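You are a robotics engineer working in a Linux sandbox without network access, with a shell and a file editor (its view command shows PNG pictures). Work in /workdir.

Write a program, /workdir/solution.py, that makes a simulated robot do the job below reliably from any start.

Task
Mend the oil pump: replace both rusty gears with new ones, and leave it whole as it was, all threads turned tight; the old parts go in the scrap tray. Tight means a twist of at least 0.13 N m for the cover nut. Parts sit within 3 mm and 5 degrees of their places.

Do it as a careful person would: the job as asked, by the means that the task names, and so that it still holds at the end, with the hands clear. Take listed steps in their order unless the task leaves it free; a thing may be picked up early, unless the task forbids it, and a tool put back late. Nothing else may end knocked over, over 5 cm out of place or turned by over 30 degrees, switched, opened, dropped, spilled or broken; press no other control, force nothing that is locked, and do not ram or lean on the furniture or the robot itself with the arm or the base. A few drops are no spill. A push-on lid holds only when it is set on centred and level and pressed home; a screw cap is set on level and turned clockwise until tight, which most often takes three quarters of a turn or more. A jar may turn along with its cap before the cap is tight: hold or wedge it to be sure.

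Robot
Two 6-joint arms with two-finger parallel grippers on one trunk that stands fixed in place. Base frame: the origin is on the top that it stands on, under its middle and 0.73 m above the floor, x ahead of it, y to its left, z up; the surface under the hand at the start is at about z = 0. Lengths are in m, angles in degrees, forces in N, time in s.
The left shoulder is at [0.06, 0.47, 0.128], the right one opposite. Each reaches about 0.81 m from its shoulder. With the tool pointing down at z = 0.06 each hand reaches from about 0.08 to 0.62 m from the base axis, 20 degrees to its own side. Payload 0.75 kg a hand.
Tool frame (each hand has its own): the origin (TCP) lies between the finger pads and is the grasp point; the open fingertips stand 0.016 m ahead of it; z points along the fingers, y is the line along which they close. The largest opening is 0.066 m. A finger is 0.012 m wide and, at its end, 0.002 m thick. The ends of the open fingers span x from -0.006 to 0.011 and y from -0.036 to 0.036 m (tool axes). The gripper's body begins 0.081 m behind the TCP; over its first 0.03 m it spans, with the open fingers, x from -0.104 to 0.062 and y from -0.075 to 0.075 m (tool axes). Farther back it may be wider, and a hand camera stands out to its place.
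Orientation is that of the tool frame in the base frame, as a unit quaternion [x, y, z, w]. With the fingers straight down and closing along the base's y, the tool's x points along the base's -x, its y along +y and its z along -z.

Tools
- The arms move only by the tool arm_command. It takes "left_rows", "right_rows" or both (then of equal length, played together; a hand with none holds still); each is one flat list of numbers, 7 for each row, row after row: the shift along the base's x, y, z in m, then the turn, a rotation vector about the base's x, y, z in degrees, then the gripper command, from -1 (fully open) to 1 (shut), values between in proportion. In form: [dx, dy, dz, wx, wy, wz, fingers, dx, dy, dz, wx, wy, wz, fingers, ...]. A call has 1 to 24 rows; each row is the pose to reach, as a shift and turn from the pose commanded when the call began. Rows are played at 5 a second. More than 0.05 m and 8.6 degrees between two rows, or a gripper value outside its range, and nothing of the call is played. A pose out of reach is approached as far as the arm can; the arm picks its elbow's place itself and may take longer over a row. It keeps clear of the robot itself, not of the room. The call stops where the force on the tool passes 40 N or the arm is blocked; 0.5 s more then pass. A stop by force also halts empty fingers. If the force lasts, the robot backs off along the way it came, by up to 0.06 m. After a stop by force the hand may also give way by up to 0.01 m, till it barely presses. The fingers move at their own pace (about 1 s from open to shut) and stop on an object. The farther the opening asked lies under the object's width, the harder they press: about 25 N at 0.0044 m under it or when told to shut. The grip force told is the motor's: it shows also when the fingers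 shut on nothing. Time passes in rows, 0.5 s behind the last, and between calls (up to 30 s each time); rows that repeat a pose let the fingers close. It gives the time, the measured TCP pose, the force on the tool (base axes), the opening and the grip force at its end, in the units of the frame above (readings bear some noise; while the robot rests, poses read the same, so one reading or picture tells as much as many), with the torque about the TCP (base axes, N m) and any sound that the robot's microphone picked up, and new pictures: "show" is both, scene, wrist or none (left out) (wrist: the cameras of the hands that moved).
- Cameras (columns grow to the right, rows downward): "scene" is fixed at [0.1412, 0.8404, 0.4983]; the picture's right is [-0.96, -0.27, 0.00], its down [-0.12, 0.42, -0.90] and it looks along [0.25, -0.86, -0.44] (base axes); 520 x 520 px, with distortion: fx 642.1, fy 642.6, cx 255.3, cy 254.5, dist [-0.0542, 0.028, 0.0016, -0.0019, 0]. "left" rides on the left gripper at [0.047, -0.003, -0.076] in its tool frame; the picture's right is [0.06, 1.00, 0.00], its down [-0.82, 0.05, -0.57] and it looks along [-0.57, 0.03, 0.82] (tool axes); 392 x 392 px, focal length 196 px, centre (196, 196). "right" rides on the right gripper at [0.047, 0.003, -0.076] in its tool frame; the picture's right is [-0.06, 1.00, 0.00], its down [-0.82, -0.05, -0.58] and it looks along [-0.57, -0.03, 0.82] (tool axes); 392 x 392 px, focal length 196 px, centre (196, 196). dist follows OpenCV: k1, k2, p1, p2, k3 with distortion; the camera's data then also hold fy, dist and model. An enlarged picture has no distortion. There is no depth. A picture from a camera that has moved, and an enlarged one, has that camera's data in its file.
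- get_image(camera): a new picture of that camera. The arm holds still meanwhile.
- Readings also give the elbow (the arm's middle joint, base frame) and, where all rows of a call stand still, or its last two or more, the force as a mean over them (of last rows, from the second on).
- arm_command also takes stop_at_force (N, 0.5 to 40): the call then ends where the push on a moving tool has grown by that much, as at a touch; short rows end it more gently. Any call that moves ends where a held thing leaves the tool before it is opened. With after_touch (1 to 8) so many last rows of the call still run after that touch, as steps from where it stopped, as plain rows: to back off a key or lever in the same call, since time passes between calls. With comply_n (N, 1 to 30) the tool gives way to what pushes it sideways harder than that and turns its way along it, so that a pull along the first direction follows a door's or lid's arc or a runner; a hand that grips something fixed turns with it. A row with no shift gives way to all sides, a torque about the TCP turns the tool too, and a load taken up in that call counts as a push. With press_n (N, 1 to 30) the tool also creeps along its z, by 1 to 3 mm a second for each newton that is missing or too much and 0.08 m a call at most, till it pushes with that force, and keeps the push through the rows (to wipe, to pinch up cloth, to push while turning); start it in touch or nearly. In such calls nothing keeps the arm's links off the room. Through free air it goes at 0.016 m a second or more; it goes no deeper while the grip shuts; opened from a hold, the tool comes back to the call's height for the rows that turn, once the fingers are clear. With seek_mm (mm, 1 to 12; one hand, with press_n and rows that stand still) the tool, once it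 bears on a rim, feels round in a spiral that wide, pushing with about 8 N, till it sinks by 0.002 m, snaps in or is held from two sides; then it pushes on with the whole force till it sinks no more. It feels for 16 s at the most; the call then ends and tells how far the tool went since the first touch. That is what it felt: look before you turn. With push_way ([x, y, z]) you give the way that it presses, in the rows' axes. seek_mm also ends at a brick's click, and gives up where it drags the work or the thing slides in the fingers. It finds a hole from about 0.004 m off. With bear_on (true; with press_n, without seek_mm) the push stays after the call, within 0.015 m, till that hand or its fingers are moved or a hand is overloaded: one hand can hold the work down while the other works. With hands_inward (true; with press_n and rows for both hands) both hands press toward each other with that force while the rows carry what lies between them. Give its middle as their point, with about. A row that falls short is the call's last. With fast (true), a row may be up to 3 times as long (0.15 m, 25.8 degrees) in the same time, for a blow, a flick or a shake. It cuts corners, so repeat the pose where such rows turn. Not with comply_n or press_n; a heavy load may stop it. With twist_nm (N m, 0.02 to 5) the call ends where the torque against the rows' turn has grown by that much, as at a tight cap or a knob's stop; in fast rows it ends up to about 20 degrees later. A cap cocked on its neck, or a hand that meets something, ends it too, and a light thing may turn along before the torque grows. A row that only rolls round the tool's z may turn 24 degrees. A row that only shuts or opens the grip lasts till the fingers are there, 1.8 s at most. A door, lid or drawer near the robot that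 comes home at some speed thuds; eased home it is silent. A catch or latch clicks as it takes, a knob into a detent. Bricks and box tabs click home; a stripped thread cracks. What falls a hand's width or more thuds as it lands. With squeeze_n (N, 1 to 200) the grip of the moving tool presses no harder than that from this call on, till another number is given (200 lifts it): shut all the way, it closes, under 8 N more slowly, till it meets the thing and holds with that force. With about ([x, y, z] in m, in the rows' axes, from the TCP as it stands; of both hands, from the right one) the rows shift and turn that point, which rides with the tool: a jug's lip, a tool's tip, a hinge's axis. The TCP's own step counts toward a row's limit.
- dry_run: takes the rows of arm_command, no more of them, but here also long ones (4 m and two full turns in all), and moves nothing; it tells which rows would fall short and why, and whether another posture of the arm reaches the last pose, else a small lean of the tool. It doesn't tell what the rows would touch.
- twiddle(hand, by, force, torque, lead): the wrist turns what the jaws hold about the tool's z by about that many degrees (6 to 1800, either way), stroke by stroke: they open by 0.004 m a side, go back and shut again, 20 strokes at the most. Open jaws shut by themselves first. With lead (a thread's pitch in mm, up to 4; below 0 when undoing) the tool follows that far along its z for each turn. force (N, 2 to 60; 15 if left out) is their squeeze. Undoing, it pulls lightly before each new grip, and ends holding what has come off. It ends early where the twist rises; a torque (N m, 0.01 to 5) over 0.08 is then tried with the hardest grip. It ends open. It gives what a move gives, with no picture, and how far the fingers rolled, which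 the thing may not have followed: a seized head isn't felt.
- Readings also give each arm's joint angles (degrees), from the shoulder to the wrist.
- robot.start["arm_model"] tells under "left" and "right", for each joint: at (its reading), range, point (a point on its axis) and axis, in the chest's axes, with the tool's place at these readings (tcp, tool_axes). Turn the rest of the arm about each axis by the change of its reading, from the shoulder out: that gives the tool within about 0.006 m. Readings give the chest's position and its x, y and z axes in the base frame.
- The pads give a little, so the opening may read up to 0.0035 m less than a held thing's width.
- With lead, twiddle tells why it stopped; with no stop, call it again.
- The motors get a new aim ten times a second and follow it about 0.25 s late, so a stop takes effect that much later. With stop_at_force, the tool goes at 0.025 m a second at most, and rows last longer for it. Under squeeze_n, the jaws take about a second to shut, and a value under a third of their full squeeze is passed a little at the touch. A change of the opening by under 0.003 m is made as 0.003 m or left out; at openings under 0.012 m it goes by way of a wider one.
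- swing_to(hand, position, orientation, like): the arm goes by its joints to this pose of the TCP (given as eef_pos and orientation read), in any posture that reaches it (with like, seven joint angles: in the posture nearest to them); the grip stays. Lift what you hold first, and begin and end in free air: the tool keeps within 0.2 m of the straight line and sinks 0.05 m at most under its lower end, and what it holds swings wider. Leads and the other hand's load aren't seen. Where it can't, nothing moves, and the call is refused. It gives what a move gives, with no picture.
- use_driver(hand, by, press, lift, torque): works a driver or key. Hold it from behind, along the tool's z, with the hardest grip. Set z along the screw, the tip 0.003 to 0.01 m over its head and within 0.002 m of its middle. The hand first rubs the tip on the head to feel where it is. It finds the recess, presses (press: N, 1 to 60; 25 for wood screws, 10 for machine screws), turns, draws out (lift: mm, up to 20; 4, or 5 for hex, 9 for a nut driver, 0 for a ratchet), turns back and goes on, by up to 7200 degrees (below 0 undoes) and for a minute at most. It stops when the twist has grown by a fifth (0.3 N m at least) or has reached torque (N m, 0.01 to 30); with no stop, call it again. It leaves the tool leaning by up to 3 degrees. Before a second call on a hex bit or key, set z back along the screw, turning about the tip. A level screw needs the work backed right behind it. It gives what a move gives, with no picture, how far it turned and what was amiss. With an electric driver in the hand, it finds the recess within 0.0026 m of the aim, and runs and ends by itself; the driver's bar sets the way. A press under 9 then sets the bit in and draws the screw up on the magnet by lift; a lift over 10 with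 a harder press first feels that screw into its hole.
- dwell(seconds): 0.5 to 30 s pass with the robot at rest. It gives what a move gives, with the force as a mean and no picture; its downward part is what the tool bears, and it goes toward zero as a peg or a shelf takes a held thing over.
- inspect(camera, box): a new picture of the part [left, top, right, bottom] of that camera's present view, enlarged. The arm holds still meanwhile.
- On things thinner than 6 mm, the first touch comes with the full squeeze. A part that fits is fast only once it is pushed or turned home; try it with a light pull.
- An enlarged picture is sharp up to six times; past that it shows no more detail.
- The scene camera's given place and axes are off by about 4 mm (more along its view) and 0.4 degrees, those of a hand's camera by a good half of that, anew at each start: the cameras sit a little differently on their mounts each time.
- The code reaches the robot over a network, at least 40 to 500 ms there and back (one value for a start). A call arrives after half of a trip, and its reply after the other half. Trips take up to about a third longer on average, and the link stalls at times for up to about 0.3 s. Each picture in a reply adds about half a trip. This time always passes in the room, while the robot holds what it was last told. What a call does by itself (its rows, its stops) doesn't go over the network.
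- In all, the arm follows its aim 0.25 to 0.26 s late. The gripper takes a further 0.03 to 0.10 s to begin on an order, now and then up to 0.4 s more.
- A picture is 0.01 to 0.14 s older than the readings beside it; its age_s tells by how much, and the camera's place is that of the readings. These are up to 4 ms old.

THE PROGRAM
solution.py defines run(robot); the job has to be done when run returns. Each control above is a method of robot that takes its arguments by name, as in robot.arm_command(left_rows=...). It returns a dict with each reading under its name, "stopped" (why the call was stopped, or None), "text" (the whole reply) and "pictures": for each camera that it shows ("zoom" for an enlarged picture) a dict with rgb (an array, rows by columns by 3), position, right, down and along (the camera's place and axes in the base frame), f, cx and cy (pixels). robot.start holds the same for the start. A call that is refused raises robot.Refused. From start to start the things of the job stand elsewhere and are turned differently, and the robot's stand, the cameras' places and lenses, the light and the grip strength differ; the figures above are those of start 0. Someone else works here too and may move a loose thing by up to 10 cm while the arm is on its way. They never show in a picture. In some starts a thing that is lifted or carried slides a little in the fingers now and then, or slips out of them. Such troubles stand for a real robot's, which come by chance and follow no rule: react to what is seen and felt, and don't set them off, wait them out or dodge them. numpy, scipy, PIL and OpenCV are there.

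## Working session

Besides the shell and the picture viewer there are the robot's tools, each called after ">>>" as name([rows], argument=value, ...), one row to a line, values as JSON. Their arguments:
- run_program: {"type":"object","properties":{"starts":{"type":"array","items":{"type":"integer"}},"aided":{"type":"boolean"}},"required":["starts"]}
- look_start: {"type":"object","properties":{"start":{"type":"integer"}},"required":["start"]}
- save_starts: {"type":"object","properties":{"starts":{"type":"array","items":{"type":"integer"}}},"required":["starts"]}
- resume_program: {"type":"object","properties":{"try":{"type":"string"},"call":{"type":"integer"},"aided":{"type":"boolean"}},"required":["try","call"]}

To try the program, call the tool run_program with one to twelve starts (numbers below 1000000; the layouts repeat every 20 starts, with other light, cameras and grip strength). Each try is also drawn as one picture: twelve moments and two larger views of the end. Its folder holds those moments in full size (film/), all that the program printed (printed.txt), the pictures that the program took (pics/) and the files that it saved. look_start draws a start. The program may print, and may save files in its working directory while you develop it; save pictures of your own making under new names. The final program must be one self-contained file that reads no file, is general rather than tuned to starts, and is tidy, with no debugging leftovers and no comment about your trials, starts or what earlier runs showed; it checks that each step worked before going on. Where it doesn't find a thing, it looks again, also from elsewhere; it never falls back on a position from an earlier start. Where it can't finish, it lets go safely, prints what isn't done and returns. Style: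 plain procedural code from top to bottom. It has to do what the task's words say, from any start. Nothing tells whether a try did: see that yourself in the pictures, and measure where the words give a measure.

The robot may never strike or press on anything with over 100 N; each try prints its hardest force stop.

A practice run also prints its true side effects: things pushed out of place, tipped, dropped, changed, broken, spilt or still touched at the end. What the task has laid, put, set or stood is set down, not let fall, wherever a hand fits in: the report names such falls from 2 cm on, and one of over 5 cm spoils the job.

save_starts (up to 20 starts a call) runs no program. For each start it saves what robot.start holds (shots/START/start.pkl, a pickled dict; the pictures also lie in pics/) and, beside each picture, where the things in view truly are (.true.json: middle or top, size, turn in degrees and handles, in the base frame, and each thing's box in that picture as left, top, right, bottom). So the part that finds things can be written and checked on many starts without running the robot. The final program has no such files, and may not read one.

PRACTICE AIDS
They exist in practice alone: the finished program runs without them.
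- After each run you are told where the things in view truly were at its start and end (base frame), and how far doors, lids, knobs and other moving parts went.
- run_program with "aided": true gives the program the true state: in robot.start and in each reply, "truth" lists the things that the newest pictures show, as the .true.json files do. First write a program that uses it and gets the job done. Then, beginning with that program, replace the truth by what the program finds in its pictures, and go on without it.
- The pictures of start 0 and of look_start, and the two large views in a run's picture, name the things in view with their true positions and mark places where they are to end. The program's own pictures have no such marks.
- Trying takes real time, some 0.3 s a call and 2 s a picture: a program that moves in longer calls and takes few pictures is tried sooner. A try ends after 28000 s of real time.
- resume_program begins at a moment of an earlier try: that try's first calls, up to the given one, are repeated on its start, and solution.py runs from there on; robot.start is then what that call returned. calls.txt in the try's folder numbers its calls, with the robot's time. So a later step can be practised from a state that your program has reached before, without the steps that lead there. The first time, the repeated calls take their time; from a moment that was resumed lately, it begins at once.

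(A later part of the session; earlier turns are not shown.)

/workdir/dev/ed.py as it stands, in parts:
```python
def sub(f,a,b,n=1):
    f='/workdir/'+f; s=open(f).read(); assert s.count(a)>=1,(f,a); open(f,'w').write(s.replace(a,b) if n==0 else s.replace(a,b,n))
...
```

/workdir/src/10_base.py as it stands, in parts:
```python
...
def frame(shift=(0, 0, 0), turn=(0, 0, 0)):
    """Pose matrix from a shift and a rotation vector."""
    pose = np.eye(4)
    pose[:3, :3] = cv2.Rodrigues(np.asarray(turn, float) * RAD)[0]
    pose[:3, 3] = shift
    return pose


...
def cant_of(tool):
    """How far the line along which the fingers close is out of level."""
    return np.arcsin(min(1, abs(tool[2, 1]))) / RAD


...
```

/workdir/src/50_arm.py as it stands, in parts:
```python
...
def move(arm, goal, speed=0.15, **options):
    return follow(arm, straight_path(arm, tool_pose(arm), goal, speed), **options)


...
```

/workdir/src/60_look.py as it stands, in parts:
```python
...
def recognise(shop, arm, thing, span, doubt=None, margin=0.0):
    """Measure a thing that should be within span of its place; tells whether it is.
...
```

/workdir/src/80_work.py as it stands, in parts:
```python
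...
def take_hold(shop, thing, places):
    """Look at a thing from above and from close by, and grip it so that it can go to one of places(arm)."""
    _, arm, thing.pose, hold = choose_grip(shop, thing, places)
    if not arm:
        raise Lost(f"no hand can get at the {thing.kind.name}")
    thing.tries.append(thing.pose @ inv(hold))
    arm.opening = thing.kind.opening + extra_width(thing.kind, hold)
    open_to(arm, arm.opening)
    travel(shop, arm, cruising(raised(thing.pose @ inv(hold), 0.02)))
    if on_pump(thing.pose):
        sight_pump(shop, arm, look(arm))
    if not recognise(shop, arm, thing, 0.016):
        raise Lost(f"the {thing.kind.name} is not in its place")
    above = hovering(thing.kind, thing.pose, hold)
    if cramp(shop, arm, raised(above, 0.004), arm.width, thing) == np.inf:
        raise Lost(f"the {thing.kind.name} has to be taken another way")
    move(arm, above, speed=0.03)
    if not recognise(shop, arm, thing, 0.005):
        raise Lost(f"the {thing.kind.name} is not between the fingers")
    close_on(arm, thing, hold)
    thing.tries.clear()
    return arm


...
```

```bash
cd /workdir && cat src/70_plan.py src/50_arm.py
```

```text
# ---------------------------------------------------------------- choosing places and ways

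CRUISE = 0.094


def on_pump(pose):
    return room(pose[None, :3, 3] * [1, 1, 0], PUMP_SOLIDS[:1])[0] < 0.001


def on_stud(thing):
    x, y, z = thing.pose[:3, 3]
    return (thing.kind is NUT and np.hypot(abs(x) - STUD_X, y) < 0.003
            and z < NUT_FREE + 0.0025 and tilt_of(thing.pose) < 6)


def cramp(shop, arm, pose, width, thing=None):
    """How closely the hand, at a pose, comes to things: 0 is roomy, infinite is touching."""
    own = hand_points(width)
    points = apply(pose, own)
    solids = PUMP_SOLIDS + placed(ROBOT_SOLIDS, footing(arm)) + solids_of(shop, [thing])
    share = np.minimum(room(points, solids), points[:, 2]) / np.minimum(0.001 + 0.12 * (TIP - own[:, 2]), 0.015)
    if share.min() < 0:
        return np.inf
    over_tall = (on_map(shop.tall, points) + 0.015)[points[:, 2] < 0.28].max(initial=0)
    over_clutter = (on_map(shop.clutter, points) > -0.006) & (points[:, 2] < 0.032) & (own[:, 2] < -0.02)
    return 10 * max(0, 1 - share.min()) ** 2 + (over_tall / 0.02) ** 2 + 8 * over_clutter.any()


def strain(arm, pose):
    """How awkward a pose is for an arm: 0 is easy, infinite is out of reach."""
    if norm(pose[:2, 3] - apply(footing(arm), arm.pivots[0])[:2]) > 0.72:
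        return np.inf
    joints = readings_for(arm, pose)
    low, high = arm.limits.T
    if joints is None or joints[2] < 32 or joints[4] < 14 or min(*(joints - low), *(high - joints)) < 12:
        return np.inf
    return norm([max(0, 70 - joints[2]) / 20, joints[3] / 45, max(0, 30 - joints[4]) / 12, joints[5] / 150]) ** 2


def cruising(pose, thing=None, hold=None):
    """The pose raised until the hand, and a thing held so, clear the pump."""
    points = np.vstack([hand_points(0), *([apply(hold, thing.kind.corners)] if thing else [])])
    return raised(pose, max(0, CRUISE - apply(pose, points)[:, 2].min()))


def hovering(kind, place, hold):
    """Where the hand pauses for a last look at a thing; a gear's shaft is approached along its length."""
    short = kind.hover + 0.007 * np.sin(tilt_of(place) * RAD)
    by_shaft = kind is GEAR and not extra_width(kind, hold)
    return (place @ flat(0, 0, short) if by_shaft else raised(place, short)) @ inv(hold)


def effort(shop, arm, place, thing, hold):
    """What it costs to bring the hand down on a place with a thing held so."""
    pose = place @ inv(hold)
    if slant_of(pose) > 57:
        return np.inf
    cost = strain(arm, cruising(pose, thing, hold))
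    if cost == np.inf or strain(arm, pose) == np.inf:
        return np.inf
    opening = thing.kind.opening + extra_width(thing.kind, hold)
    return cost + max(cramp(shop, arm, stop, opening, thing) for stop in (pose, hovering(thing.kind, place, hold)))


def failures(thing, pose):
    """How often the hand has failed to grip a thing from about this pose."""
    return sum(norm(gap(pose, tried) * [1000, 1000, 1000, 1, 1, 1]) < 12 for tried in thing.tries)


def choose_place(shop, arm, thing, hold, places):
    """The easiest of some places for a thing held so, with its cost; earlier ones are preferred."""
    scale = max(50, 0.7 * len(places))
    costs = [effort(shop, arm, place, thing, hold) + rank / scale for rank, place in enumerate(places)]
    return (min(costs), places[int(np.argmin(costs))]) if places else (np.inf, None)


def choose_grip(shop, thing, places):
    """How a thing is best taken and brought to one of places(arm), as cost, arm, the thing's pose and hold."""
    kind, best = thing.kind, (np.inf, None, thing.pose, None)
    for arm in sorted(shop.arms, key=lambda arm: arm is not shop.busy):
        goals = places(arm)
        for lean in [0] if on_stud(thing) else kind.holds:
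            least = abs(lean) / 15 + 0.5 * (arm is not shop.busy)
            options = [(pose, hold) for pose in (thing.pose @ end for end in kind.ends) for hold in kind.holds[lean]
                       if least < best[0] and cant_of(pose @ inv(hold)) < (38 if kind is GEAR else 20)]
            costs = [least + effort(shop, arm, pose, thing, hold) + 3 * failures(thing, pose @ inv(hold))
                     + (cant_of(pose @ inv(hold)) / 25) ** 2 for pose, hold in options]
            for index in np.argsort(costs)[:2]:
                pose, hold = options[index]
                if costs[index] < best[0]:
                    cost = costs[index] + choose_place(shop, arm, thing, hold, goals)[0]
                    best = min(best, (cost, arm, pose, hold), key=lambda option: option[0])
    return best


def free_places(shop, arm, thing):
    """Roomy places on the bare table within an arm's reach, the nearest to the pump first.

    A fallen nut is too low to be turned upright in one go: it is tipped till it topples the right way.
    """
    solids, shoulder = solids_of(shop, [thing]), apply(footing(arm), arm.pivots[0])
    sole, places = np.vstack([thing.kind.corners * (1, share, 0) for share in (1, 0)]) + (0, 0, 0.005), []
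    for point in lattice([0.3, 0.3, 0], 0.015):
        far = norm(point[:2] - shoulder[:2])
        if not 0.2 < far < 0.54 or apply(inv(footing(arm)), point)[0] < 0.06:
            continue
        for yaw in range(0, thing.kind.period, 90):
            points = apply(flat(*point, yaw), sole)
            space = min(-on_map(shop.clutter, points).max(), room(points, solids).min())
            if space > 0.012:
                cost = norm(point) + 6 * max(0, 0.035 - space) + 2 * max(0, far - 0.48) + yaw / 3000
                places.append((cost, flat(*point, yaw)))
    best = [place for _, place in sorted(places, key=lambda place: place[0])[:24:2]]
    if thing.kind is NUT and fallen(thing):
        return [place @ pose for tilt in ((34, 50) if tilt_of(thing.pose) < 135 else (111,))
                for pose in resting(NUT, tilt, range(0, 360, 60), range(0, 360, 30)) for place in best[::3]]
    return [place @ flat(0, 0, 0, yaw) for place in best for yaw in range(0, 360, max(60, thing.kind.period))]


def lying_places(shop, arm, gear):
    """Ways to lay a gear on the bare table with room to take it by its shaft, and then ways to stand it there."""
    def cost(way):
        return min(effort(shop, arm, way, gear, hold) for hold in GEAR.holds[45] + GEAR.holds[-45]
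                   if cant_of(way @ inv(hold)) < 5)

    places = free_places(shop, arm, gear)
    ways = sorted((place @ pose for place in places for pose in resting(GEAR, 90, (0, 30), [18])), key=cost)
    return [way @ end @ tooth for way in ways[:8] for end in GEAR.ends for tooth in TEETH] + places


def hemmed_in(shop, gear):
    """Whether a fallen gear is much harder to stand up from where it is than to lay somewhere else."""
    standing = choose_grip(shop, gear, lambda arm: free_places(shop, arm, gear))[0]
    return standing > 4 + choose_grip(shop, gear, lambda arm: lying_places(shop, arm, gear))[0]


def fly(shop, arm, goal, speed=0.18):
    """Take the hand up, across and down to a pose, by way of open space if it would come close to things."""
    here = tool_pose(arm)
    if apart(here, goal) > 0.015 or norm(gap(goal, here)[3:]) > 25:
        start, end = (cruising(pose, arm.load, arm.hold) for pose in (here, goal))
        way = [start, end]
        cramps = [cramp(shop, arm, tool_pose(arm, joints), arm.width, arm.load)
                  for joints in straight_path(arm, start, end, speed)]
        if max(cramps) > max(cramps[0], cramps[-1]) + 3:
            middle = apply(inv(footing(arm)), (start[:3, 3] + end[:3, 3]) / 2)
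            hub = apply(footing(arm), (0.22, middle[1], max(start[2, 3], end[2, 3])))
            way[1:1] = [nudged(pose, hub - pose[:3, 3]) for pose in (start, end)]
    else:
        way = []
    for stop, following in zip(way, way[1:] + [goal]):
        if min(norm(gap(stop, other) * [1000, 1000, 250, 1, 1, 1]) for other in (tool_pose(arm), following)) > 2:
            move(arm, stop, speed)
    if goal[2, 3] < CRUISE:
        speed /= 2
    if move(arm, goal, speed)["stopped"]:
        move(arm, goal, speed / 2)
    if norm(gap(goal, tool_pose(arm))[:3]) > 0.025:
        raise Stuck(f"the {arm.name} arm is held up")


def stand_by(shop, arm):
    side = np.sign(arm.pivots[0, 1])
    fly(shop, arm, footing(arm) @ hand_down((0.27, 0.44 * side, 0.28), -30 * side), 0.22)


def travel(shop, arm, goal):
    """Take a hand to a pose, with the other one out of the way."""
    if shop.busy is not arm:
        stand_by(shop, shop.busy)
        shop.busy = arm
    fly(shop, arm, goal)


def go_and_see(shop, point, distance, arms):
    """Point a hand's camera at a point from above; gives the arm, or None if none can."""
    options = []
    for arm in arms:
        for heading in range(0, 360, 30):
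            for lean in (0, 20):
                pose = hand_down(point, heading, lean) @ frame((0, 0, -distance))
                cost = strain(arm, pose) + lean / 15 + (arm is not shop.busy)
                if cost < np.inf:
                    cost += cramp(shop, arm, pose, OPEN) + abs(wrapped(heading - heading_of(tool_pose(arm)))) / 180
                    options.append((cost, arm, pose))
    cost, arm, pose = min(options, key=lambda option: option[0], default=(np.inf, None, None))
    if cost == np.inf:
        return None
    if not arm.load:
        open_to(arm, OPEN)
    travel(shop, arm, pose)
    return arm

# ---------------------------------------------------------------- the arms
# What an arm believes is a vector of errors: its base (6), its joints' zeros (6), the
# bending of its shoulder (1), and what is left over at the place where it now is (6).

SHOULDER = np.eye(6)[1]
STRIDE = 0.005
LEFT_OVER = spread(0.001, 0.2)
FIRST_DOUBT = np.diag(np.r_[0.012, 0.012, 0.003, 0.5, 0.5, 3.0,
                            1.0, 1.0, 1.5, 2.5, 2.5, 2.5, 1.0, np.sqrt(np.diag(LEFT_OVER))] ** 2)


def make_arm(robot, name):
    model = robot.start["arm_model"][name]
    chest = np.array(robot.start["chest position"])
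    axes = np.array(model["axis"])[TURNING_JOINTS]
    arm = SimpleNamespace(
        robot=robot, name=name, base=np.eye(4),
        zero=np.array(model["at"])[TURNING_JOINTS], limits=np.array(model["range"])[TURNING_JOINTS],
        pivots=np.array(model["point"])[TURNING_JOINTS] + chest,
        axes=axes / norm(axes, axis=1)[:, None],
        home=from_axes(model["tcp"] + chest, model["tool_axes"]),
        errors=np.zeros(19), doubt=FIRST_DOUBT.copy(), droop=np.zeros(6),
        width=robot.start[name + "_grip_width"], grip=-1.0, opening=OPEN, load=None, hold=None)
    arm.joints = arm.zero.copy()
    arm.told_mount = inv(arm.home) @ view_of(robot.start["pictures"][name]).told
    arm.mount = arm.told_mount
    arm.command = aim(arm, arm.joints)
    return arm


def chain(arm, joints):
    """Tool pose, and a point and the direction of each joint's axis, in the base frame."""
    pose, pivots, axes = np.eye(4), [], []
    for pivot, axis, angle in zip(arm.pivots, arm.axes, joints - arm.zero):
        pivots.append(pose[:3, :3] @ pivot + pose[:3, 3])
        axes.append(pose[:3, :3] @ axis)
        link = frame(turn=axis * angle)
        link[:3, 3] = pivot - link[:3, :3] @ pivot
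        pose = pose @ link
    return pose @ arm.home, np.array(pivots), np.array(axes)


def joints_at(arm, goal, guess):
    """Joint angles near guess that give a pose in the base frame, or None."""
    joints = np.array(guess, float)
    for _ in range(25):
        pose, pivots, axes = chain(arm, joints)
        slopes = np.vstack([np.cross(axes, pose[:3, 3] - pivots).T * RAD, axes.T])
        step = np.linalg.lstsq(slopes, gap(goal, pose), rcond=1e-8)[0]
        joints += step * min(1, 25 / (np.abs(step).max() + 1e-12))
        if np.abs(step).max() < 0.01:
            return joints
    return None


def overhang(arm, joints):
    """How far elbow and wrist stand out from the shoulder, as weighed by gravity."""
    pivots = chain(arm, joints)[1]
    out = np.cross(pivots[2:5] - pivots[1], (0, 0, -1)) @ chain(arm, joints)[2][1]
    return 0.3 * out[0] + out[2]


def bent(arm, joints):
    """What the links' angles differ from the motors' angles by."""
    return arm.errors[6:12] + SHOULDER * (2 + arm.errors[12]) * (overhang(arm, joints) - 0.45)


def footing(arm):
    return frame(arm.errors[:3], arm.errors[3:6]) @ arm.base


def tool_pose(arm, joints=None):
    """Where the tool truly is, in the pump's frame."""
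    joints = arm.joints if joints is None else joints
    pose = footing(arm) @ chain(arm, joints + bent(arm, joints))[0]
    return nudged(pose, arm.errors[13:16], arm.errors[16:])


def readings_for(arm, goal, guess=None):
    """The joint readings at which the tool truly has a pose, or None."""
    goal = inv(footing(arm)) @ nudged(goal, -arm.errors[13:16], -arm.errors[16:])
    if guess is None:
        out = goal[:2, 3] - arm.pivots[0, :2]
        bearing = np.arctan2(out[1], out[0]) / RAD
        heading = np.arctan2(goal[1, 1], goal[0, 1]) / RAD - 90
        way = arm.axes[0, 2]
        guess = [way * bearing, 10, 90, 0, 80, way * wrapped(bearing - heading)]
    links = joints_at(arm, goal, guess)
    return None if links is None else links - bent(arm, links)


def reach(arm, goal, guess=None):
    joints = readings_for(arm, goal, guess)
    if joints is None:
        raise Stuck(f"the {arm.name} arm cannot reach a place where it is needed")
    return joints


def take_reading(arm, pose, guess):
    """Follow the arm to a pose that its motors tell, forgetting what held only at the old place."""
    joints = joints_at(arm, pose, guess)
    joints = np.array(guess) if joints is None else joints
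    change = gap(pose, chain(arm, arm.joints)[0])
    keep = np.exp(-norm(change[:3]) / 0.15 - norm(change[3:]) / 200)
    arm.errors[13:] *= keep
    arm.doubt[13:] *= keep
    arm.doubt[:, 13:] *= keep
    arm.doubt[13:, 13:] += LEFT_OVER * (1 - keep ** 2 + 0.02)
    arm.joints = joints


def act(arm, control, **arguments):
    """Call a control of the robot and take in the arm's readings."""
    reply = getattr(arm.robot, control)(**arguments)
    pose = frame(reply[arm.name + "_eef_pos"])
    pose[:3, :3] = Rotation.from_quat(reply[arm.name + "_orientation"]).as_matrix()
    take_reading(arm, pose, np.array(reply[arm.name + "_joint angles"])[TURNING_JOINTS])
    arm.width = reply[arm.name + "_grip_width"]
    return reply


def error_slopes(arm):
    """How the hand moves, as a twist about the pump's origin, with each of the arm's errors."""
    _, pivots, axes = chain(arm, arm.joints + bent(arm, arm.joints))
    pivots, axes = apply(footing(arm), pivots), axes @ footing(arm)[:3, :3].T
    by_joint = np.vstack([np.cross(pivots, axes).T * RAD, axes.T])
    by_place = np.eye(6)
    by_place[:3, 3:] = np.cross(tool_pose(arm)[:3, 3], np.eye(3)).T * RAD
    return np.c_[np.eye(6), by_joint, by_joint[:, 1] * (overhang(arm, arm.joints) - 0.45), by_place]


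def aim(arm, joints, way=0):
    """The command that holds the joints against gravity, and against friction if they go that way."""
    sag = np.array([0, -2.5 * overhang(arm, joints), -0.35, 0, 0, 0]) + arm.droop
    return raised(chain(arm, joints + sag + way * FRICTION)[0], arm.load.kind.sag if arm.load else 0)


def play(arm, poses, **options):
    """Send commanded poses (base frame) as rows and keep track of the last one."""
    for first in range(0, len(poses), 24):
        part = poses[first:first + 24]
        rows = [float(v) for pose in part for v in (*gap(pose, arm.command), arm.grip)]
        reply = act(arm, "arm_command", **{arm.name + "_rows": rows}, **options)
        if reply["stopped"] or "out of reach" in reply["text"]:
            arm.command = chain(arm, arm.joints)[0]
            break
        arm.command = part[-1]
    if arm.load:
        arm.load.pose = tool_pose(arm) @ arm.hold
        if reply["stopped"]:
            act(arm, "dwell", seconds=1.0)
        if arm.width < arm.load.kind.width - 0.004:
            raise Lost(f"the {arm.load.kind.name} slipped out of the fingers")
    return reply


def steps_to(goal, pose):
    """Poses that lead to a goal, as few as the limits of a row allow."""
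    way = gap(goal, pose).reshape(2, 3)
    count = int(max(norm(way, axis=1) / (0.049, 8.4))) + 1
    return [nudged(pose, *(way * (k + 1) / count)) for k in range(count)]


def follow(arm, path, least=1.0, **options):
    """Lead the joints along a path and let them rest; learn from those that went at least so far."""
    anchor, way, gone, poses = arm.joints.copy(), np.zeros(6), np.zeros(6), []
    for joints in path:
        step = np.where(np.abs(joints - anchor) > 0.04, joints - anchor, 0)
        gone = np.where(step * way < 0, 0, gone) + np.abs(step)
        way = np.where(step == 0, way, np.sign(step))
        anchor += step
        poses += steps_to(aim(arm, joints, way), poses[-1] if poses else arm.command)
    reply = play(arm, poses + [poses[-1], aim(arm, path[-1])], **options)
    if not reply["stopped"]:
        arm.droop += 0.3 * np.clip(path[-1] - arm.joints, -0.8, 0.8) * (gone > least)
    return reply


def straight_path(arm, here, goal, speed):
    """Joint readings that take the tool along a straight line, starting and ending gently."""
    start, end = reach(arm, here), reach(arm, goal)
    stages = [chain(arm, joints)[0] for joints in np.linspace(start, end, 7)]
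    turn = 6 * max(norm(gap(stage, following)[3:]) for stage, following in zip(stages, stages[1:]))
    count = int(np.ceil(max(norm(goal[:3, 3] - here[:3, 3]) / (0.2 * speed), turn / 6.5) * 1.2)) + 1
    pace = np.minimum(np.minimum(np.arange(count) + 1, count - np.arange(count) - 0.5), 2.5)
    path = []
    for share in np.cumsum(pace) / pace.sum():
        between = start + share * (end - start)
        pose = tool_pose(arm, between)
        pose[:3, 3] = here[:3, 3] + share * (goal[:3, 3] - here[:3, 3])
        joints = readings_for(arm, pose, between)
        path.append(between if joints is None else joints)
    return path


def move(arm, goal, speed=0.15, **options):
    return follow(arm, straight_path(arm, tool_pose(arm), goal, speed), **options)


def settle(arm, goal, spot, within, height):
    """Bring a spot of the tool to where goal has it, by the joints that move most finely."""
    def miss_of(goal, pose):
        return np.r_[apply(goal, spot) - apply(pose, spot), gap(goal, pose)[3:]]

    for _ in range(8):
        here = tool_pose(arm)
        miss = miss_of(goal, here)
        if norm(miss[:2]) > 0.003 or abs(miss[2]) > 0.005 or norm(miss[3:5]) > 1.5:
            if move(arm, goal, speed=0.05, least=0.2)["stopped"]:
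                return False
            continue
        wrong = np.array([norm(miss[:2]) > within] * 2 + [abs(miss[2]) > height, abs(miss[5]) > 1])
        if not wrong.any():
            return True
        wrong[:2] = True
        outward = 4 if abs(wrapped(arm.joints[3], 180)) < 45 else 2
        joints, axes = np.array([0, outward, 1, 5])[wrong], np.array([0, 1, 2, 5])[wrong]
        slopes = np.array([miss_of(tool_pose(arm, arm.joints + 0.1 * np.eye(6)[joint]), here)[axes] * 10
                           for joint in joints]).T
        target = arm.joints.copy()
        target[joints] += np.clip(np.linalg.solve(slopes, miss[axes]), -1.5, 1.5)
        follow(arm, [target], least=0.04)
    return False


def lower(arm, goal, push=0.011):
    """Go down to goal, or till the hand lags by push; gives how far above goal it comes to rest.

    Wherever it may meet something the shoulder moves alone, so that the fingers do not swing aside.
    """
    def above(joints):
        return tool_pose(arm, joints)[2, 3] - goal[2, 3]

    height = wanted = before = above(arm.joints)
    softness = min(1, (height - above(arm.joints + SHOULDER)) / (0.5 * RAD))
    stride, push = STRIDE * softness, push * softness ** 1.5
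    while height > -0.006 and height - wanted < (push if height > 0.0015 else 0.003 * softness):
        wanted, joints = min(wanted, height) - stride, arm.joints
        if before - height > 0.7 * stride and height > stride:
            joints = reach(arm, raised(tool_pose(arm), -stride), joints)
        dip = (above(joints) - wanted) / (above(joints) - above(joints + SHOULDER))
        follow(arm, [joints + dip * SHOULDER], least=np.inf)
        before, height = height, above(arm.joints)
    return height


def wiggle(arm):
    """Stir the hand a little, to free a part that is caught in its guides."""
    stirred = [nudged(arm.command, (*shift, 0), (0, 0, 2 * (-1) ** k)) for k, shift in enumerate(ngon(0, 0, 0.0015, 6))]
    play(arm, [*np.repeat(stirred, 2, axis=0), arm.command])


def open_to(arm, width):
    """Ask for an opening; the next rows carry it out."""
    arm.grip = float(np.clip(1 - 2 * width / OPEN, -1, 1))


def set_fingers(arm, width, **options):
    open_to(arm, width)
    return play(arm, [arm.command], **options)


def rest(arm):
    """Stop pressing on whatever the hand touches."""
    return play(arm, [aim(arm, arm.joints)])


def wrist(arm):
    """How far the hand is rolled clockwise, as seen from above, from the middle of its range."""
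    return arm.joints[5] * arm.axes[0, 2]


def roll(arm, start, angle, step=23.0, rise=0.0, **options):
    """Set the fingers at a commanded pose, then turn about their axis, anticlockwise as seen from above."""
    count = max(1, int(np.ceil(abs(angle) / step)))
    poses = [start @ frame(turn=(0, 0, -angle * k / count)) for k in range(count + 1)]
    return play(arm, poses + [raised(poses[-1], rise)] * bool(rise), **options)
```

```bash
cd /workdir && cat src/60_look.py; cat dev/final.sh dev/mk.sh dev/ed.py; cat dev/inject.py dev/prob.py dev/hem.py
```

```text
# ---------------------------------------------------------------- looking

WHOLE, UPPER_LEFT, UPPER_RIGHT = (0, 0, 392, 392), (0, 0, 220, 220), (172, 0, 392, 220)
AHEAD = (48, 0, 344, 296)
STANDING = spread([0.02, 0.02, 0.0005], [0.2, 0.2, 30])
LOOSE = spread([0.02, 0.02, 0.008], [4, 4, 30])
ON_STUD = spread([0.0005, 0.0005, 0.002], [0.5, 0.5, 30])
CELL = 0.004
CELLS = lattice([0.6, 0.6, 0], CELL).reshape(301, 301, 3)


def look(arm, box=AHEAD):
    """An enlarged picture of the hand camera, with the camera's believed pose."""
    view = view_of(arm.robot.inspect(camera=arm.name, box=[int(v) for v in box])["pictures"]["zoom"])
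    take_reading(arm, view.told @ inv(arm.told_mount), arm.joints)
    view.pose = tool_pose(arm) @ arm.mount
    view.fingers = placed(finger_solids(arm.width), inv(arm.mount))
    for side in (1, -1):
        corners = apply(inv(arm.mount), (FINGER_CORNERS + [0, arm.width / 2, 0]) * [1, side, 1])
        cv2.fillConvexPoly(view.clear, cv2.convexHull(project(view, corners).astype(np.int32)), 0)
    return view


def look_at(arm, thing, margin, place=None):
    """A picture of a thing, or of a place where it may be, and of a margin round it."""
    points = apply(inv(tool_pose(arm) @ arm.mount) @ (thing.pose if place is None else place), thing.kind.corners)
    pixels = project(arm.lens, points)
    size = int(np.clip(np.ptp(pixels, axis=0).max() + 2 * margin * arm.lens.focal / points[:, 2].mean(), 80, 392))
    corner = np.clip((pixels.min(0) + pixels.max(0) - size) // 2, 0, 392 - size)
    return look(arm, (*corner, *(corner + size)))


def calibrate_mount(arm, view):
    """Find how the camera sits on the hand from where it sees the fingers."""
    edges = finger_edges(arm.width)
    expected = inv(arm.told_mount)
    start, _ = best_match(view, lambda eye: edges, [expected], lattice([0.008] * 3, 0.0008))
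    pose, _, found = fit_model(view, lambda eye: edges, expected, spread(0.01, 0.02), start=start,
                               widths=(2, 1.4, 1, 0.7))
    if found > 0.55:
        arm.mount = inv(pose)
    return found > 0.55


def sight(arm, view, model, place, doubt, solids, start, widths, sure):
    """Fit a model that should stand at place, give or take doubt, and correct the arm's belief by it.

    Gives where the model stands, or None if the picture does not show it.
    """
    slopes = about(place) @ error_slopes(arm)
    before = slopes @ arm.doubt @ slopes.T + doubt
    seen, after, found = fit_model(view, model, inv(view.pose) @ place, before, solids, start, widths)
    if found < sure:
        return None
    gain = arm.doubt @ slopes.T @ inv(before)
    for _ in range(3):
        miss = twist_of(inv(place) @ tool_pose(arm) @ arm.mount @ seen)
        arm.errors -= gain @ miss
        place = place @ frame(*(doubt @ inv(before) @ miss).reshape(2, 3))
    arm.doubt -= gain @ (before - after) @ gain.T
    view.pose = tool_pose(arm) @ arm.mount
    return place


def solids_of(shop, but=()):
    return [solid for thing in shop.things if not any(thing is other for other in but)
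            for solid in placed(thing.kind.solids, thing.pose)]


def sight_pump(shop, arm, view):
    """Fit the pump in a picture; tells whether it was there."""
    on = norm(shop.cover.pose[:3, 3] - (0, 0, BODY_TOP)) < 0.003
    model = closed_pump_edges if on else open_pump_edges
    expected = inv(view.pose)
    solids = view.fingers + placed(solids_of(shop, [shop.cover] * int(on)), expected)
    slopes = error_slopes(arm)
    start = None
    if np.trace((slopes @ arm.doubt @ slopes.T)[:2, :2]) > 0.003 ** 2:
        poses = [expected @ flat(0, 0, z, yaw) for z in (-0.01, 0, 0.01) for yaw in (-5, -2.5, 0, 2.5, 5)]
        start, _ = best_match(view, model, poses, lattice([0.05, 0.05, 0], 0.0025) @ expected[:3, :3].T, solids, 2.0)
    widths = (4, 3, 2, 1.4, 1, 0.7)
    return sight(arm, view, model, np.eye(4), np.zeros((6, 6)), solids, start, widths, 0.38) is not None


def recognise(shop, arm, thing, span, doubt=None, margin=0.0):
    """Measure a thing that should be within span of its place; tells whether it is.

    Shiny teeth seen from the side match in many ways, so a fallen thing is fitted from many guesses.
    """
    kind, view = thing.kind, look_at(arm, thing, span + 0.004)
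    doubt, back, widths = thing.doubt if doubt is None else doubt, inv(view.pose), (3, 2, 1.4, 1)
    solids = view.fingers + placed(PUMP_SOLIDS + solids_of(shop, [thing]), back)
    steps = min(kind.period / 2, 120 * span / np.abs(kind.corners[:, :2]).max()) // kind.yaw_step
    poses = [back @ raised(thing.pose @ flat(0, 0, 0, yaw), z) for z in (-span / 3, 0, span / 3)
             for yaw in np.arange(-steps, steps + 1) * kind.yaw_step]
    shifts = lattice([span, span, 0], span / 16) @ back[:3, :3].T
    if fallen(thing):
        starts = poses + [best_match(view, kind.edges, [pose], shifts, solids, 2.0)[0] for pose in poses]
        fits = [fit_model(view, kind.edges, back @ thing.pose, LOOSE, solids, start, widths) for start in starts]
        start = max(fits, key=lambda fit: fit[2])[0]
    else:
        start = best_match(view, kind.edges, poses, shifts, solids, 2.0)[0]
    pose = sight(arm, view, kind.edges, thing.pose, doubt, solids, start, widths, kind.sure + margin)
    if pose is not None:
        thing.pose = pose
    return pose is not None


def colours_of(view, thing, points):
    return sample(view.image, project(view, apply(inv(view.pose) @ thing.pose, points))[None])[0]


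def looks_rusty(view, gear):
    return np.median(blueness(colours_of(view, gear, circle(0, 0, 0.034, 0.008, 40)[:, :3]))) < -0.14


def brass_share(view, nut):
    """How much of what should be a nut's flange or flats has the colour of brass."""
    eye = (inv(nut.pose) @ view.pose)[:3, 3]
    skin = circle(0, 0, 0, 0.0088, 24) if eye[2] < -0.5 * norm(eye) else NUT_FLATS[faces(NUT_FLATS, eye)]
    red, green, blue = colours_of(view, nut, skin[:, :3] * (0.8, 0.8, 1)).T if len(skin) else np.zeros(3)
    return np.mean((green > 1.12 * blue) & (red < 1.6 * green))


def likely_parts(view, thing):
    """The view; for a thing of the colour of brass or rust, only what has that colour."""
    if thing.kind is not NUT and not thing.rusty:
        return view
    warm = cv2.dilate((blueness(view.image) < -0.1).astype(np.uint8), np.ones((11, 11), np.uint8))
    return SimpleNamespace(**{**vars(view), "clear": view.clear * warm, "tensors": {}})


def measure_hold(arm):
    """Find how the load sits in the fingers; it may have slid or swung between them."""
    load, kind = arm.load, arm.load.kind
    view, camera, pad = look_at(arm, load, 0.012), inv(arm.mount), frame(kind.pad)
    fits = [fit_model(view, kind.edges, camera @ arm.hold, spread(0.002, 1.5), view.fingers,
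                      widths=(5, 4, 3, 2, 1.4, 1))]
    if fits[0][2] < kind.sure + 0.15:
        shifts = lattice([0.008, 0.001, 0.008], 0.0005) @ arm.mount[:3, :3]
        spins = [flat(0, 0, 0, yaw) for yaw in ((-12, 0, 12) if kind is GEAR else (0,))]
        swung = [camera @ pad @ frame(turn=(0, tilt, 0)) @ inv(pad) @ arm.hold for tilt in range(-90, 91, 5)]
        matches = [best_match(view, kind.edges, [pose @ spin for spin in spins], shifts, view.fingers, 2.0, 80)
                   for pose in swung]
        fits += [fit_model(view, kind.edges, start, spread(0.002, 4), view.fingers, widths=(3, 2, 1.4, 1))
                 for start, _ in sorted(matches, key=lambda match: -match[1])[:5]]
    pose, _, found = max(fits, key=lambda fit: fit[2])
    if found > kind.sure:
        arm.hold = arm.mount @ pose
        load.pose = tool_pose(arm) @ arm.hold
    return found > kind.sure


def search(view, model, poses, centre, span, step, blur):
    """The best match on each tile of the table around centre, as (score, pose), best first."""
    back, tile = inv(view.pose), 32 * step
    shifts = lattice([tile / 2, tile / 2, 0], step) @ back[:3, :3].T
    hits = []
    for middle in lattice([span + tile / 2, span + tile / 2, 0], tile) + (*centre, 0):
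        tried = back @ flat(*middle) @ np.array(poses)
        pixels = project(view, tried[:, None, :3, 3] + shifts[::7])
        shown = (sample(view.clear, pixels) * (tried[:, 2:3, 3] > 0.03)).any(1)
        if shown.any():
            pose, score = best_match(view, model, tried[shown], shifts, blur=blur, most=100)
            hits.append((score, view.pose @ pose))
    return sorted(hits, key=lambda hit: -hit[0])


def levelled(pose):
    return flat(*pose[:2, 3], 0, yaw_of(pose))


def detect(view, kind, poses, taken, solids=(), centre=None, span=0.3, slack=1):
    """Things of a kind that are near one of the poses, away from the taken places, as (quality, pose)."""
    centre = view.pose[:2, 3] if centre is None else centre
    hits = [(score, pose) for score, pose in search(view, kind.edges, poses, centre, span, kind.step, kind.blur)
            if score > 0.1 and all(apart(pose, other) > 0.015 for other in taken)]
    doubt, solids = slack ** 2 * spread([0.003, 0.003, 0.006], [2, 2, 8]), placed(solids, inv(view.pose))
    results = []
    for score, pose in hits[:4]:
        pose, _, found = fit_model(view, kind.edges, inv(view.pose) @ pose, doubt, view.fingers + solids,
                                   widths=(2,) * (slack - 1) + (1.4, 1, 0.7))
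        found *= len(visible(view, kind.edges, pose, view.fingers)) / len(kind.edges(inv(pose)[:3, 3]))
        if found > 0.8 * kind.sure:
            results.append((found * score, view.pose @ pose))
    return sorted(results, key=lambda result: -result[0])


def bare_table(view):
    """Which cells of the table a picture shows as part of its largest plain patch."""
    tensor = edge_tensor(view, 1.3)
    plain = (tensor[..., 0] + tensor[..., 2] < 0.25) * view.clear
    plain = cv2.morphologyEx(plain, cv2.MORPH_OPEN, np.ones((7, 7), np.uint8))
    _, patches, sizes, _ = cv2.connectedComponentsWithStats(plain, connectivity=4)
    largest = (patches == 1 + sizes[1:, cv2.CC_STAT_AREA].argmax()).astype(np.uint8)
    pixels = project(view, apply(inv(view.pose), CELLS))
    return (sample(largest, pixels) > 0) & in_picture(view, pixels)


def depth_into(cells):
    """For each cell, how far inside the marked cells it lies; below zero, how far outside."""
    inside, outside = (cv2.distanceTransform(mask.astype(np.uint8), cv2.DIST_L2, 5) for mask in (cells, ~cells))
    return (inside - outside) * CELL


def on_map(values, points):
    return sample(values, (points[None, :, :2] - CELLS[0, 0, :2]) / CELL)[0]
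#!/bin/bash
cd /workdir; python3 - <<'P'
import glob,re,ast
s='\n\n\n'.join(open(f).read().strip('\n') for f in sorted(glob.glob('src/*.py')))+'\n'
t=ast.parse(s); open('solution.py','w').write(s)
names=[n.name for n in t.body if isinstance(n,(ast.FunctionDef,ast.ClassDef))]+[x.id for n in t.body if isinstance(n,ast.Assign) for tg in n.targets for x in ast.walk(tg) if isinstance(x,ast.Name)]
print('unused',[n for n in names if len(re.findall(r'\b%s\b'%n,s))<2]); print('long',[(i+1,len(l)) for i,l in enumerate(s.split('\n')) if len(l)>120]); print(s.count('\n'),'lines')
import builtins
known=set(names)|set(dir(builtins))|{a.asname or a.name for n in t.body if isinstance(n,(ast.Import,ast.ImportFrom)) for a in n.names}
for f in t.body:
    if isinstance(f,ast.FunctionDef):
        st={x.id for x in ast.walk(f) if isinstance(x,ast.Name) and isinstance(x.ctx,ast.Store)}|{x.arg for x in ast.walk(f) if isinstance(x,ast.arg)}|{x.name for x in ast.walk(f) if isinstance(x,(ast.ExceptHandler,ast.FunctionDef)) and x is not f and x.name}
        ld={x.id for x in ast.walk(f) if isinstance(x,ast.Name) and isinstance(x.ctx,ast.Load)}
        for tag,v in (('undefined',ld-st-known),('unused',st-ld-{'_','eye'}),('shadows',st&set(names))):
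            if v: print(f.name,tag,v)
P
date
#!/bin/bash
cd /workdir; cat src/*.py dev/dbg.py "$@" > solution.py; python3 -c "import ast;ast.parse(open('solution.py').read())"; date
def sub(f,a,b,n=1):
    f='/workdir/'+f; s=open(f).read(); assert s.count(a)>=1,(f,a); open(f,'w').write(s.replace(a,b) if n==0 else s.replace(a,b,n))
def block(f,start,end,new):
    f='/workdir/'+f; s=open(f).read(); i=s.index(start); j=s.index(end,i) if end else len(s); open(f,'w').write(s[:i]+new+s[j:])
B,S,M,F,A,K,P,W=['src/%s.py'%n for n in('10_base','20_shapes','30_models','40_fit','50_arm','60_look','70_plan','80_work')]

# drop injection (development only)
_lift=lift; _RNG=None; _SEEN=set(); _STEP=[0]
PROB={'nut':0.3,'cover':0.35,'gear':0.3}
_attempt=attempt
def attempt(*a): _STEP[0]+=1; return _attempt(*a)
def lift(arm,thing):
    global _RNG
    if _RNG is None: _RNG=np.random.default_rng(int(abs(LOG[0][2]['pictures']['scene']['rgb'].astype(np.int64).sum()))%100003)
    if _STEP[0] in _SEEN: return _lift(arm,thing)
    _SEEN.add(_STEP[0])
    if _RNG.random()>PROB[thing.kind.name]: return _lift(arm,thing)
    side=_RNG.random()<(0.6 if thing.kind is NUT else 0.35); h=_RNG.uniform(.025,.07); d=_RNG.uniform(.01,.07)
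    if side:
        _lift(arm,thing); here=tool_pose(arm)
        way=(apply(footing(arm),arm.pivots[0])-here[:3,3]) if on_pump(thing.pose) else -here[:3,3]; way[2]=0
        move(arm,nudged(here,way/norm(way)*d))
    else:
        here=tool_pose(arm); arm.load,arm.hold=thing,inv(here)@thing.pose
        move(arm,raised(here,min(h,cruising(here,thing,arm.hold)[2,3]-here[2,3])),speed=.06)
    note('#%d'%(len(LOG)-1),'INJECT',thing.kind.name,_ps(thing.pose))
    arm.load=None; set_fingers(arm,arm.width+.005); arm.load=thing
    set_fingers(arm,0)
    raise Lost('injected drop did not drop')
def _cf(r,b,s,a,t,p):
    return '%s %s from %s'%(t.kind.name,r,_ps(p))
_wrap('confirm',_cf)
_hunt=hunt
def hunt(shop,thing):
    try: return _hunt(shop,thing)
    finally:
        name={'nut':'cover nut','cover':'pump cover','scrap tray':'scrap tray'}.get(thing.kind.name) or ('rusty gear' if thing.rusty else 'bright gear')
        if _P is not None:
            r=SPY.get_image(camera='scene')
            note('#%d'%(len(LOG)-1),'WHERE',name,[(mm(apply(inv(_P),t['centre'])).round().tolist(),t.get('tilt')) for t in things(r,name) if 'centre' in t])
PROB={'nut':0.0,'cover':0.3,'gear':0.4}

# lay new gears in hemmed-in poses (development only)
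_fit_gear=fit_gear; _DONE=[]; _MODE=['drop']
_SKIN=np.vstack([circle(0,0,z,r,10)[:,:3] for z,r in((0,.005),(.007,.006),(.015,.018),(.027,.018),(.039,.018),(.047,.006),(.054,.005))])
def fit_gear(shop,gear,seat):
    if _MODE[0]=='hem' and not any(gear is g for g in _DONE):
        if not fallen(gear): put_aside(shop,gear,lambda s,a,g:[p for p in lying_places(s,a,g) if tilt_of(p)>80])
        gear.doubt=LOOSE; here=gear.pose; R=_RNG
        solids=PUMP_SOLIDS+placed(ROBOT_SOLIDS,footing(shop.busy))+solids_of(shop,[gear])
        for k in range(300):
            if not _DONE: p=flat(R.choice([-1,1])*.0135,0,.058,R.choice([-1,1])*R.uniform(8,22))@frame(turn=(0,90,0))@flat(0,0,-.027)
            else:
                p=flat(*R.uniform(-1,1,2)*(.13,.10))@resting(GEAR,90,[R.uniform(0,360)],[18])[0]
                if room(apply(p,_SKIN),[prism(PLATE,0,.0052)]).min()<0: p=raised(p,.0052)
                if not .004<room(apply(p,_SKIN),solids).min()<.012 or on_map(shop.tall,apply(p,_SKIN)).max()>0: continue
            ways=[p@end@t for end in GEAR.ends for t in TEETH]
            gear.pose=p; hem=hemmed_in(shop,gear); gear.pose=here
            if (hem or k>200 or not _DONE) and choose_grip(shop,gear,lambda a:ways)[0]<11: break
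        _DONE.append(gear); note('HEM target',_ps(p@flat(0,0,.027)))
        put_aside(shop,gear,lambda s,a,g:ways)
        gear.pose=flat(*(apply(p,(0,0,.027))[:2]+R.normal(0,.01,2)),.094)
        raise Lost('laid in a corner')
    return _fit_gear(shop,gear,seat)
_experiment=experiment
def experiment(robot):
    c=np.array(things(robot.start,'pump cover')[0]['centre'][:2])
    near=lambda *ps:any(norm(c-p)<.004 for p in ps)
    if near((.221,.013)): _MODE[0]='plain'
    if near((.284,.031),(.271,-.061),(.201,-.109),(.162,-.04),(.159,-.027),(.248,.075),(.254,.025)): _MODE[0]='hem'
    if _MODE[0]!='drop': PROB.update(cover=0,gear=0)
    print(_MODE[0]); _experiment(robot)
```

```bash
cd /workdir && cat src/30_models.py | sed -n 95,215p; cat src/10_base.py | sed -n 1,60p
```

```text
def closed_pump_edges(eye):
    lid = flat(0, 0, BODY_TOP)
    top = moved_edges(COVER_MARKS[np.abs(np.abs(COVER_MARKS[:, 0]) - STUD_X) ** 2
                                  + COVER_MARKS[:, 1] ** 2 > 0.008 ** 2], lid)
    return np.vstack([unhidden(pump_edges(eye), eye, placed(COVER_SOLIDS, lid)),
                      unhidden(top, eye, STUD_SOLIDS)])


def cover_edges(eye):
    return np.vstack([COVER_MARKS, COVER_FOOT[faces(COVER_FOOT, eye)]])


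def nut_edges(eye):
    if eye[2] > 0.5 * norm(eye):
        return unhidden(NUT_MARKS, eye, NUT_SOLIDS)
    edges = unhidden(np.vstack([NUT_MARKS, NUT_FLANKS, NUT_FOOT]), eye, [*NUT_SOLIDS, FLANGE_SOLID])
    return np.vstack([NUT_FOOT, edges[edges[:, 2] > 0.002]]) if eye[2] < -0.8 * norm(eye) else edges


def gear_edges(eye):
    edges = [GEAR_TIPS]
    for end in GEAR.ends:
        local = apply(end, eye)
        rise = (local[2] - GEAR_FACE) / norm(local - (0, 0, GEAR_FACE))
        if rise > -0.6:
            stub = flanks(0, 0, 0.041, 0.052, 0.00604, local, 6)
            edges.append(moved_edges(np.vstack([GEAR_END[::1 if rise > 0.45 else 4], stub]), end))
    return unhidden(np.vstack(edges), eye, GEAR_SOLIDS)


def tray_edges(eye):
    return outline(TRAY_RIM, TRAY_HEIGHT, 0.005)


def lowest(kind, pose):
    return apply(pose, kind.corners)[:, 2].min()


def fallen(thing):
    return min(tilt_of(thing.pose @ end) for end in thing.kind.ends) > 25


def resting(kind, tilt, bearings, phases):
    """Poses in which a thing, tilted so far about its middle, touches the ground round the origin."""
    poses = [flat(0, 0, 0, bearing) @ frame(turn=(0, tilt, 0)) @ flat(0, 0, -kind.height / 2, phase)
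             for bearing in bearings for phase in phases]
    return [raised(pose, -lowest(kind, pose)) for pose in poses]


def upright(kind):
    return resting(kind, 0, [0], range(0, kind.period, kind.yaw_step))


def stances(kind):
    """For each way in which a thing can lie on level ground, its poses."""
    return [upright(kind), *[resting(kind, *fall) for fall in kind.falls]]


def tumbled(kind, top):
    """For each tilt at which a thing can come to rest on others, its poses at heights up to top."""
    phases = np.arange(0, kind.period, 1.4 * kind.yaw_step)
    leaning = [resting(kind, tilt, range(0, 360, step), phases)
               for tilt, step in ((15, 60), (30, 30), (47, 24), (67, 15))]
    return [[raised(pose, height) for height in np.arange(0, top, 0.016) for pose in poses]
            for poses in stances(kind) + leaning]


def rims(*levels):
    return np.vstack([np.c_[rim, np.full(len(rim), z)] for rim, z in levels])


def holds_at(pad, height, headings, *leans):
    """For each lean of the fingers, the thing's poses in the tool's frame that put pad on its axis at height."""
    return {lean: [frame(pad) @ inv(hand_down((0, 0, height + 0.003 * abs(np.sin(lean * RAD))), heading, lean))
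                   for heading in headings] for lean in leans}


def extra_width(kind, hold):
    """How much wider than usual a thing is between the pads: a lying gear may be held across its teeth."""
    return 0.023 * (kind is GEAR and apply(inv(hold), kind.pad)[2] < GEAR_FACE)


# How each kind of thing is found and held. Its shape repeats after period, and for each of its
# ends; falls are the other ways in which it can lie; a fit counts from sure on. The fingers pause
# for a last look at hover short of the grip. It finds its guides on the pump from play off. Its
# weight lowers the hand by sag.
NUT = SimpleNamespace(
    name="nut", edges=nut_edges, solids=NUT_SOLIDS, height=NUT_HEIGHT,
    corners=rims((ngon(0, 0, 0.0108), 0), (HEXAGON, 0.011)),
    period=60, ends=[np.eye(4)], falls=[(90, range(0, 360, 12), [0]), (180, [0], range(0, 60, 15))],
    yaw_step=15, step=0.001, blur=1.0, seen_from=0.11, sure=0.36,
    pad=(0.0022, 0, 0.012), hover=0.003, opening=0.034, width=0.0161, play=0.0013, sag=0.0)
GEAR = SimpleNamespace(
    name="gear", edges=gear_edges, solids=GEAR_SOLIDS, height=GEAR_HEIGHT,
    corners=rims((ngon(0, 0, 0.005, 10), 0), (ngon(0, 0, 0.018, 10), 0.014),
                 (ngon(0, 0, 0.018, 10), GEAR_FACE), (ngon(0, 0, 0.005, 10), GEAR_HEIGHT)),
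    period=36, ends=[np.eye(4), OTHER_END], falls=[(90, range(0, 180, 10), (0, 18))],
    yaw_step=9, step=0.0012, blur=0.9, seen_from=0.17, sure=0.26,
    pad=(0.002, 0, 0.0125), hover=0.003, opening=0.024, width=0.0112, play=0.0013, sag=0.002)
COVER = SimpleNamespace(
    name="cover", edges=cover_edges, solids=COVER_SOLIDS, height=COVER_HEIGHT,
    corners=rims(*[(outline(BODY, 0, 0.02)[:, :2], z) for z in (0, COVER_HEIGHT)]),
    period=180, ends=[np.eye(4)], falls=[],
    yaw_step=6, step=0.003, blur=1.3, seen_from=0.2, sure=0.36,
    pad=(0.0027, 0, 0.0125), hover=0.012, opening=OPEN, width=0.0539, play=0.0024, sag=0.005)
TRAY = SimpleNamespace(
    name="scrap tray", edges=tray_edges, solids=TRAY_SOLIDS, height=TRAY_HEIGHT,
    corners=rims((TRAY_RIM, 0), (TRAY_RIM, TRAY_HEIGHT)), period=180, ends=[np.eye(4)], falls=[],
    yaw_step=6, step=0.004, blur=1.5, seen_from=0.24, sure=0.45)
NUT.holds = {**holds_at(NUT.pad, 0.008, range(30, 360, 60), 0),
             **holds_at(NUT.pad, 0.0065, range(30, 360, 60), 20, -20, 34, -34),
             **holds_at(NUT.pad, 0.004, range(0, 360, 60), 70, -70, 88, -88),
             **holds_at(NUT.pad, 0.002, range(30, 360, 60), 147, -147)}
GEAR.holds = {**holds_at(GEAR.pad, 0.0468, range(0, 360, 18), 0, 15, -15, 30, -25, 45, -45, 55, -50, 68, -68),
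              **holds_at(GEAR.pad, 0.026, range(0, 360, 18), 72, -72, 90)}
COVER.holds = holds_at(COVER.pad, 0.007, (0, 180), 0, 15, -15)
"""Mend the oil pump: take it apart, scrap the rusty gears, fit new ones and close it tight.

All work is done in the pump's own frame: origin on the table under its middle, x along
it, z up. The hand cameras fit edge models of the parts, and each fit of the pump also
corrects what the arm believes about its own pose. Lengths are in m, angles in degrees.
"""
from contextlib import suppress
from types import SimpleNamespace

import cv2
import numpy as np
from numpy.linalg import inv, norm
from scipy.spatial import ConvexHull
from scipy.spatial.transform import Rotation

RAD = np.pi / 180

# Measures of the parts.
BODY_TOP = 0.052
COVER_HEIGHT = 0.014
COVER_TOP = BODY_TOP + COVER_HEIGHT
STUD_X = 0.049
STUD_TOP = 0.0808
BORE_X = 0.0153
GEAR_SEAT = 0.012
GEAR_FACE = 0.040
GEAR_HEIGHT = 0.054
NUT_HEIGHT = 0.0119
NUT_FREE = 0.075
PITCH = 0.0015
TIGHT = 0.13
TRAY_FLOOR = 0.004
TRAY_HEIGHT = 0.035

# Measures of the robot.
OPEN = 0.066
TIP = 0.0163
WRIST_ROOM = 150
FRICTION = np.array([0.135, 0.66, 0.38, 0.18, 0.17, 0.19])
TURNING_JOINTS = [0, 1, 3, 4, 5, 6]


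class Stuck(Exception):
    """The job cannot be carried on."""


class Lost(Exception):
    """A part is not where it should be, or has left the hand."""


# ---------------------------------------------------------------- poses

def frame(shift=(0, 0, 0), turn=(0, 0, 0)):
    """Pose matrix from a shift and a rotation vector."""
    pose = np.eye(4)
    pose[:3, :3] = cv2.Rodrigues(np.asarray(turn, float) * RAD)[0]
    pose[:3, 3] = shift
    return pose
```

```bash
cd /workdir && python3 - <<'P'
import sys; sys.path.insert(0,'dev')
from ed import *
sub(W,"""    move(arm, above, speed=0.03)
    if not recognise(shop, arm, thing, 0.005):""","""    if cant_of(above) > 8:
        move(arm, above @ frame((0, 0, -0.025)), speed=0.06)
    move(arm, above, speed=0.03)
    if not recognise(shop, arm, thing, 0.005):""")
sub(M,"falls=[(90, range(0, 180, 10), (0, 18))],","falls=[(90, range(0, 180, 10), (0, 18)), (49, range(0, 360, 15), [18])],")
P
dev/final.sh; dev/mk.sh dev/full.py dev/inject.py dev/prob.py dev/hem.py; df -h /workdir | tail -1; du -sh runs
```

```text
unused ['run']
long []
1771 lines
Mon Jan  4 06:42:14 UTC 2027
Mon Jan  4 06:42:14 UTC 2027
/dev/vda        252G   12G   70G  15% /
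8.6G	runs
```

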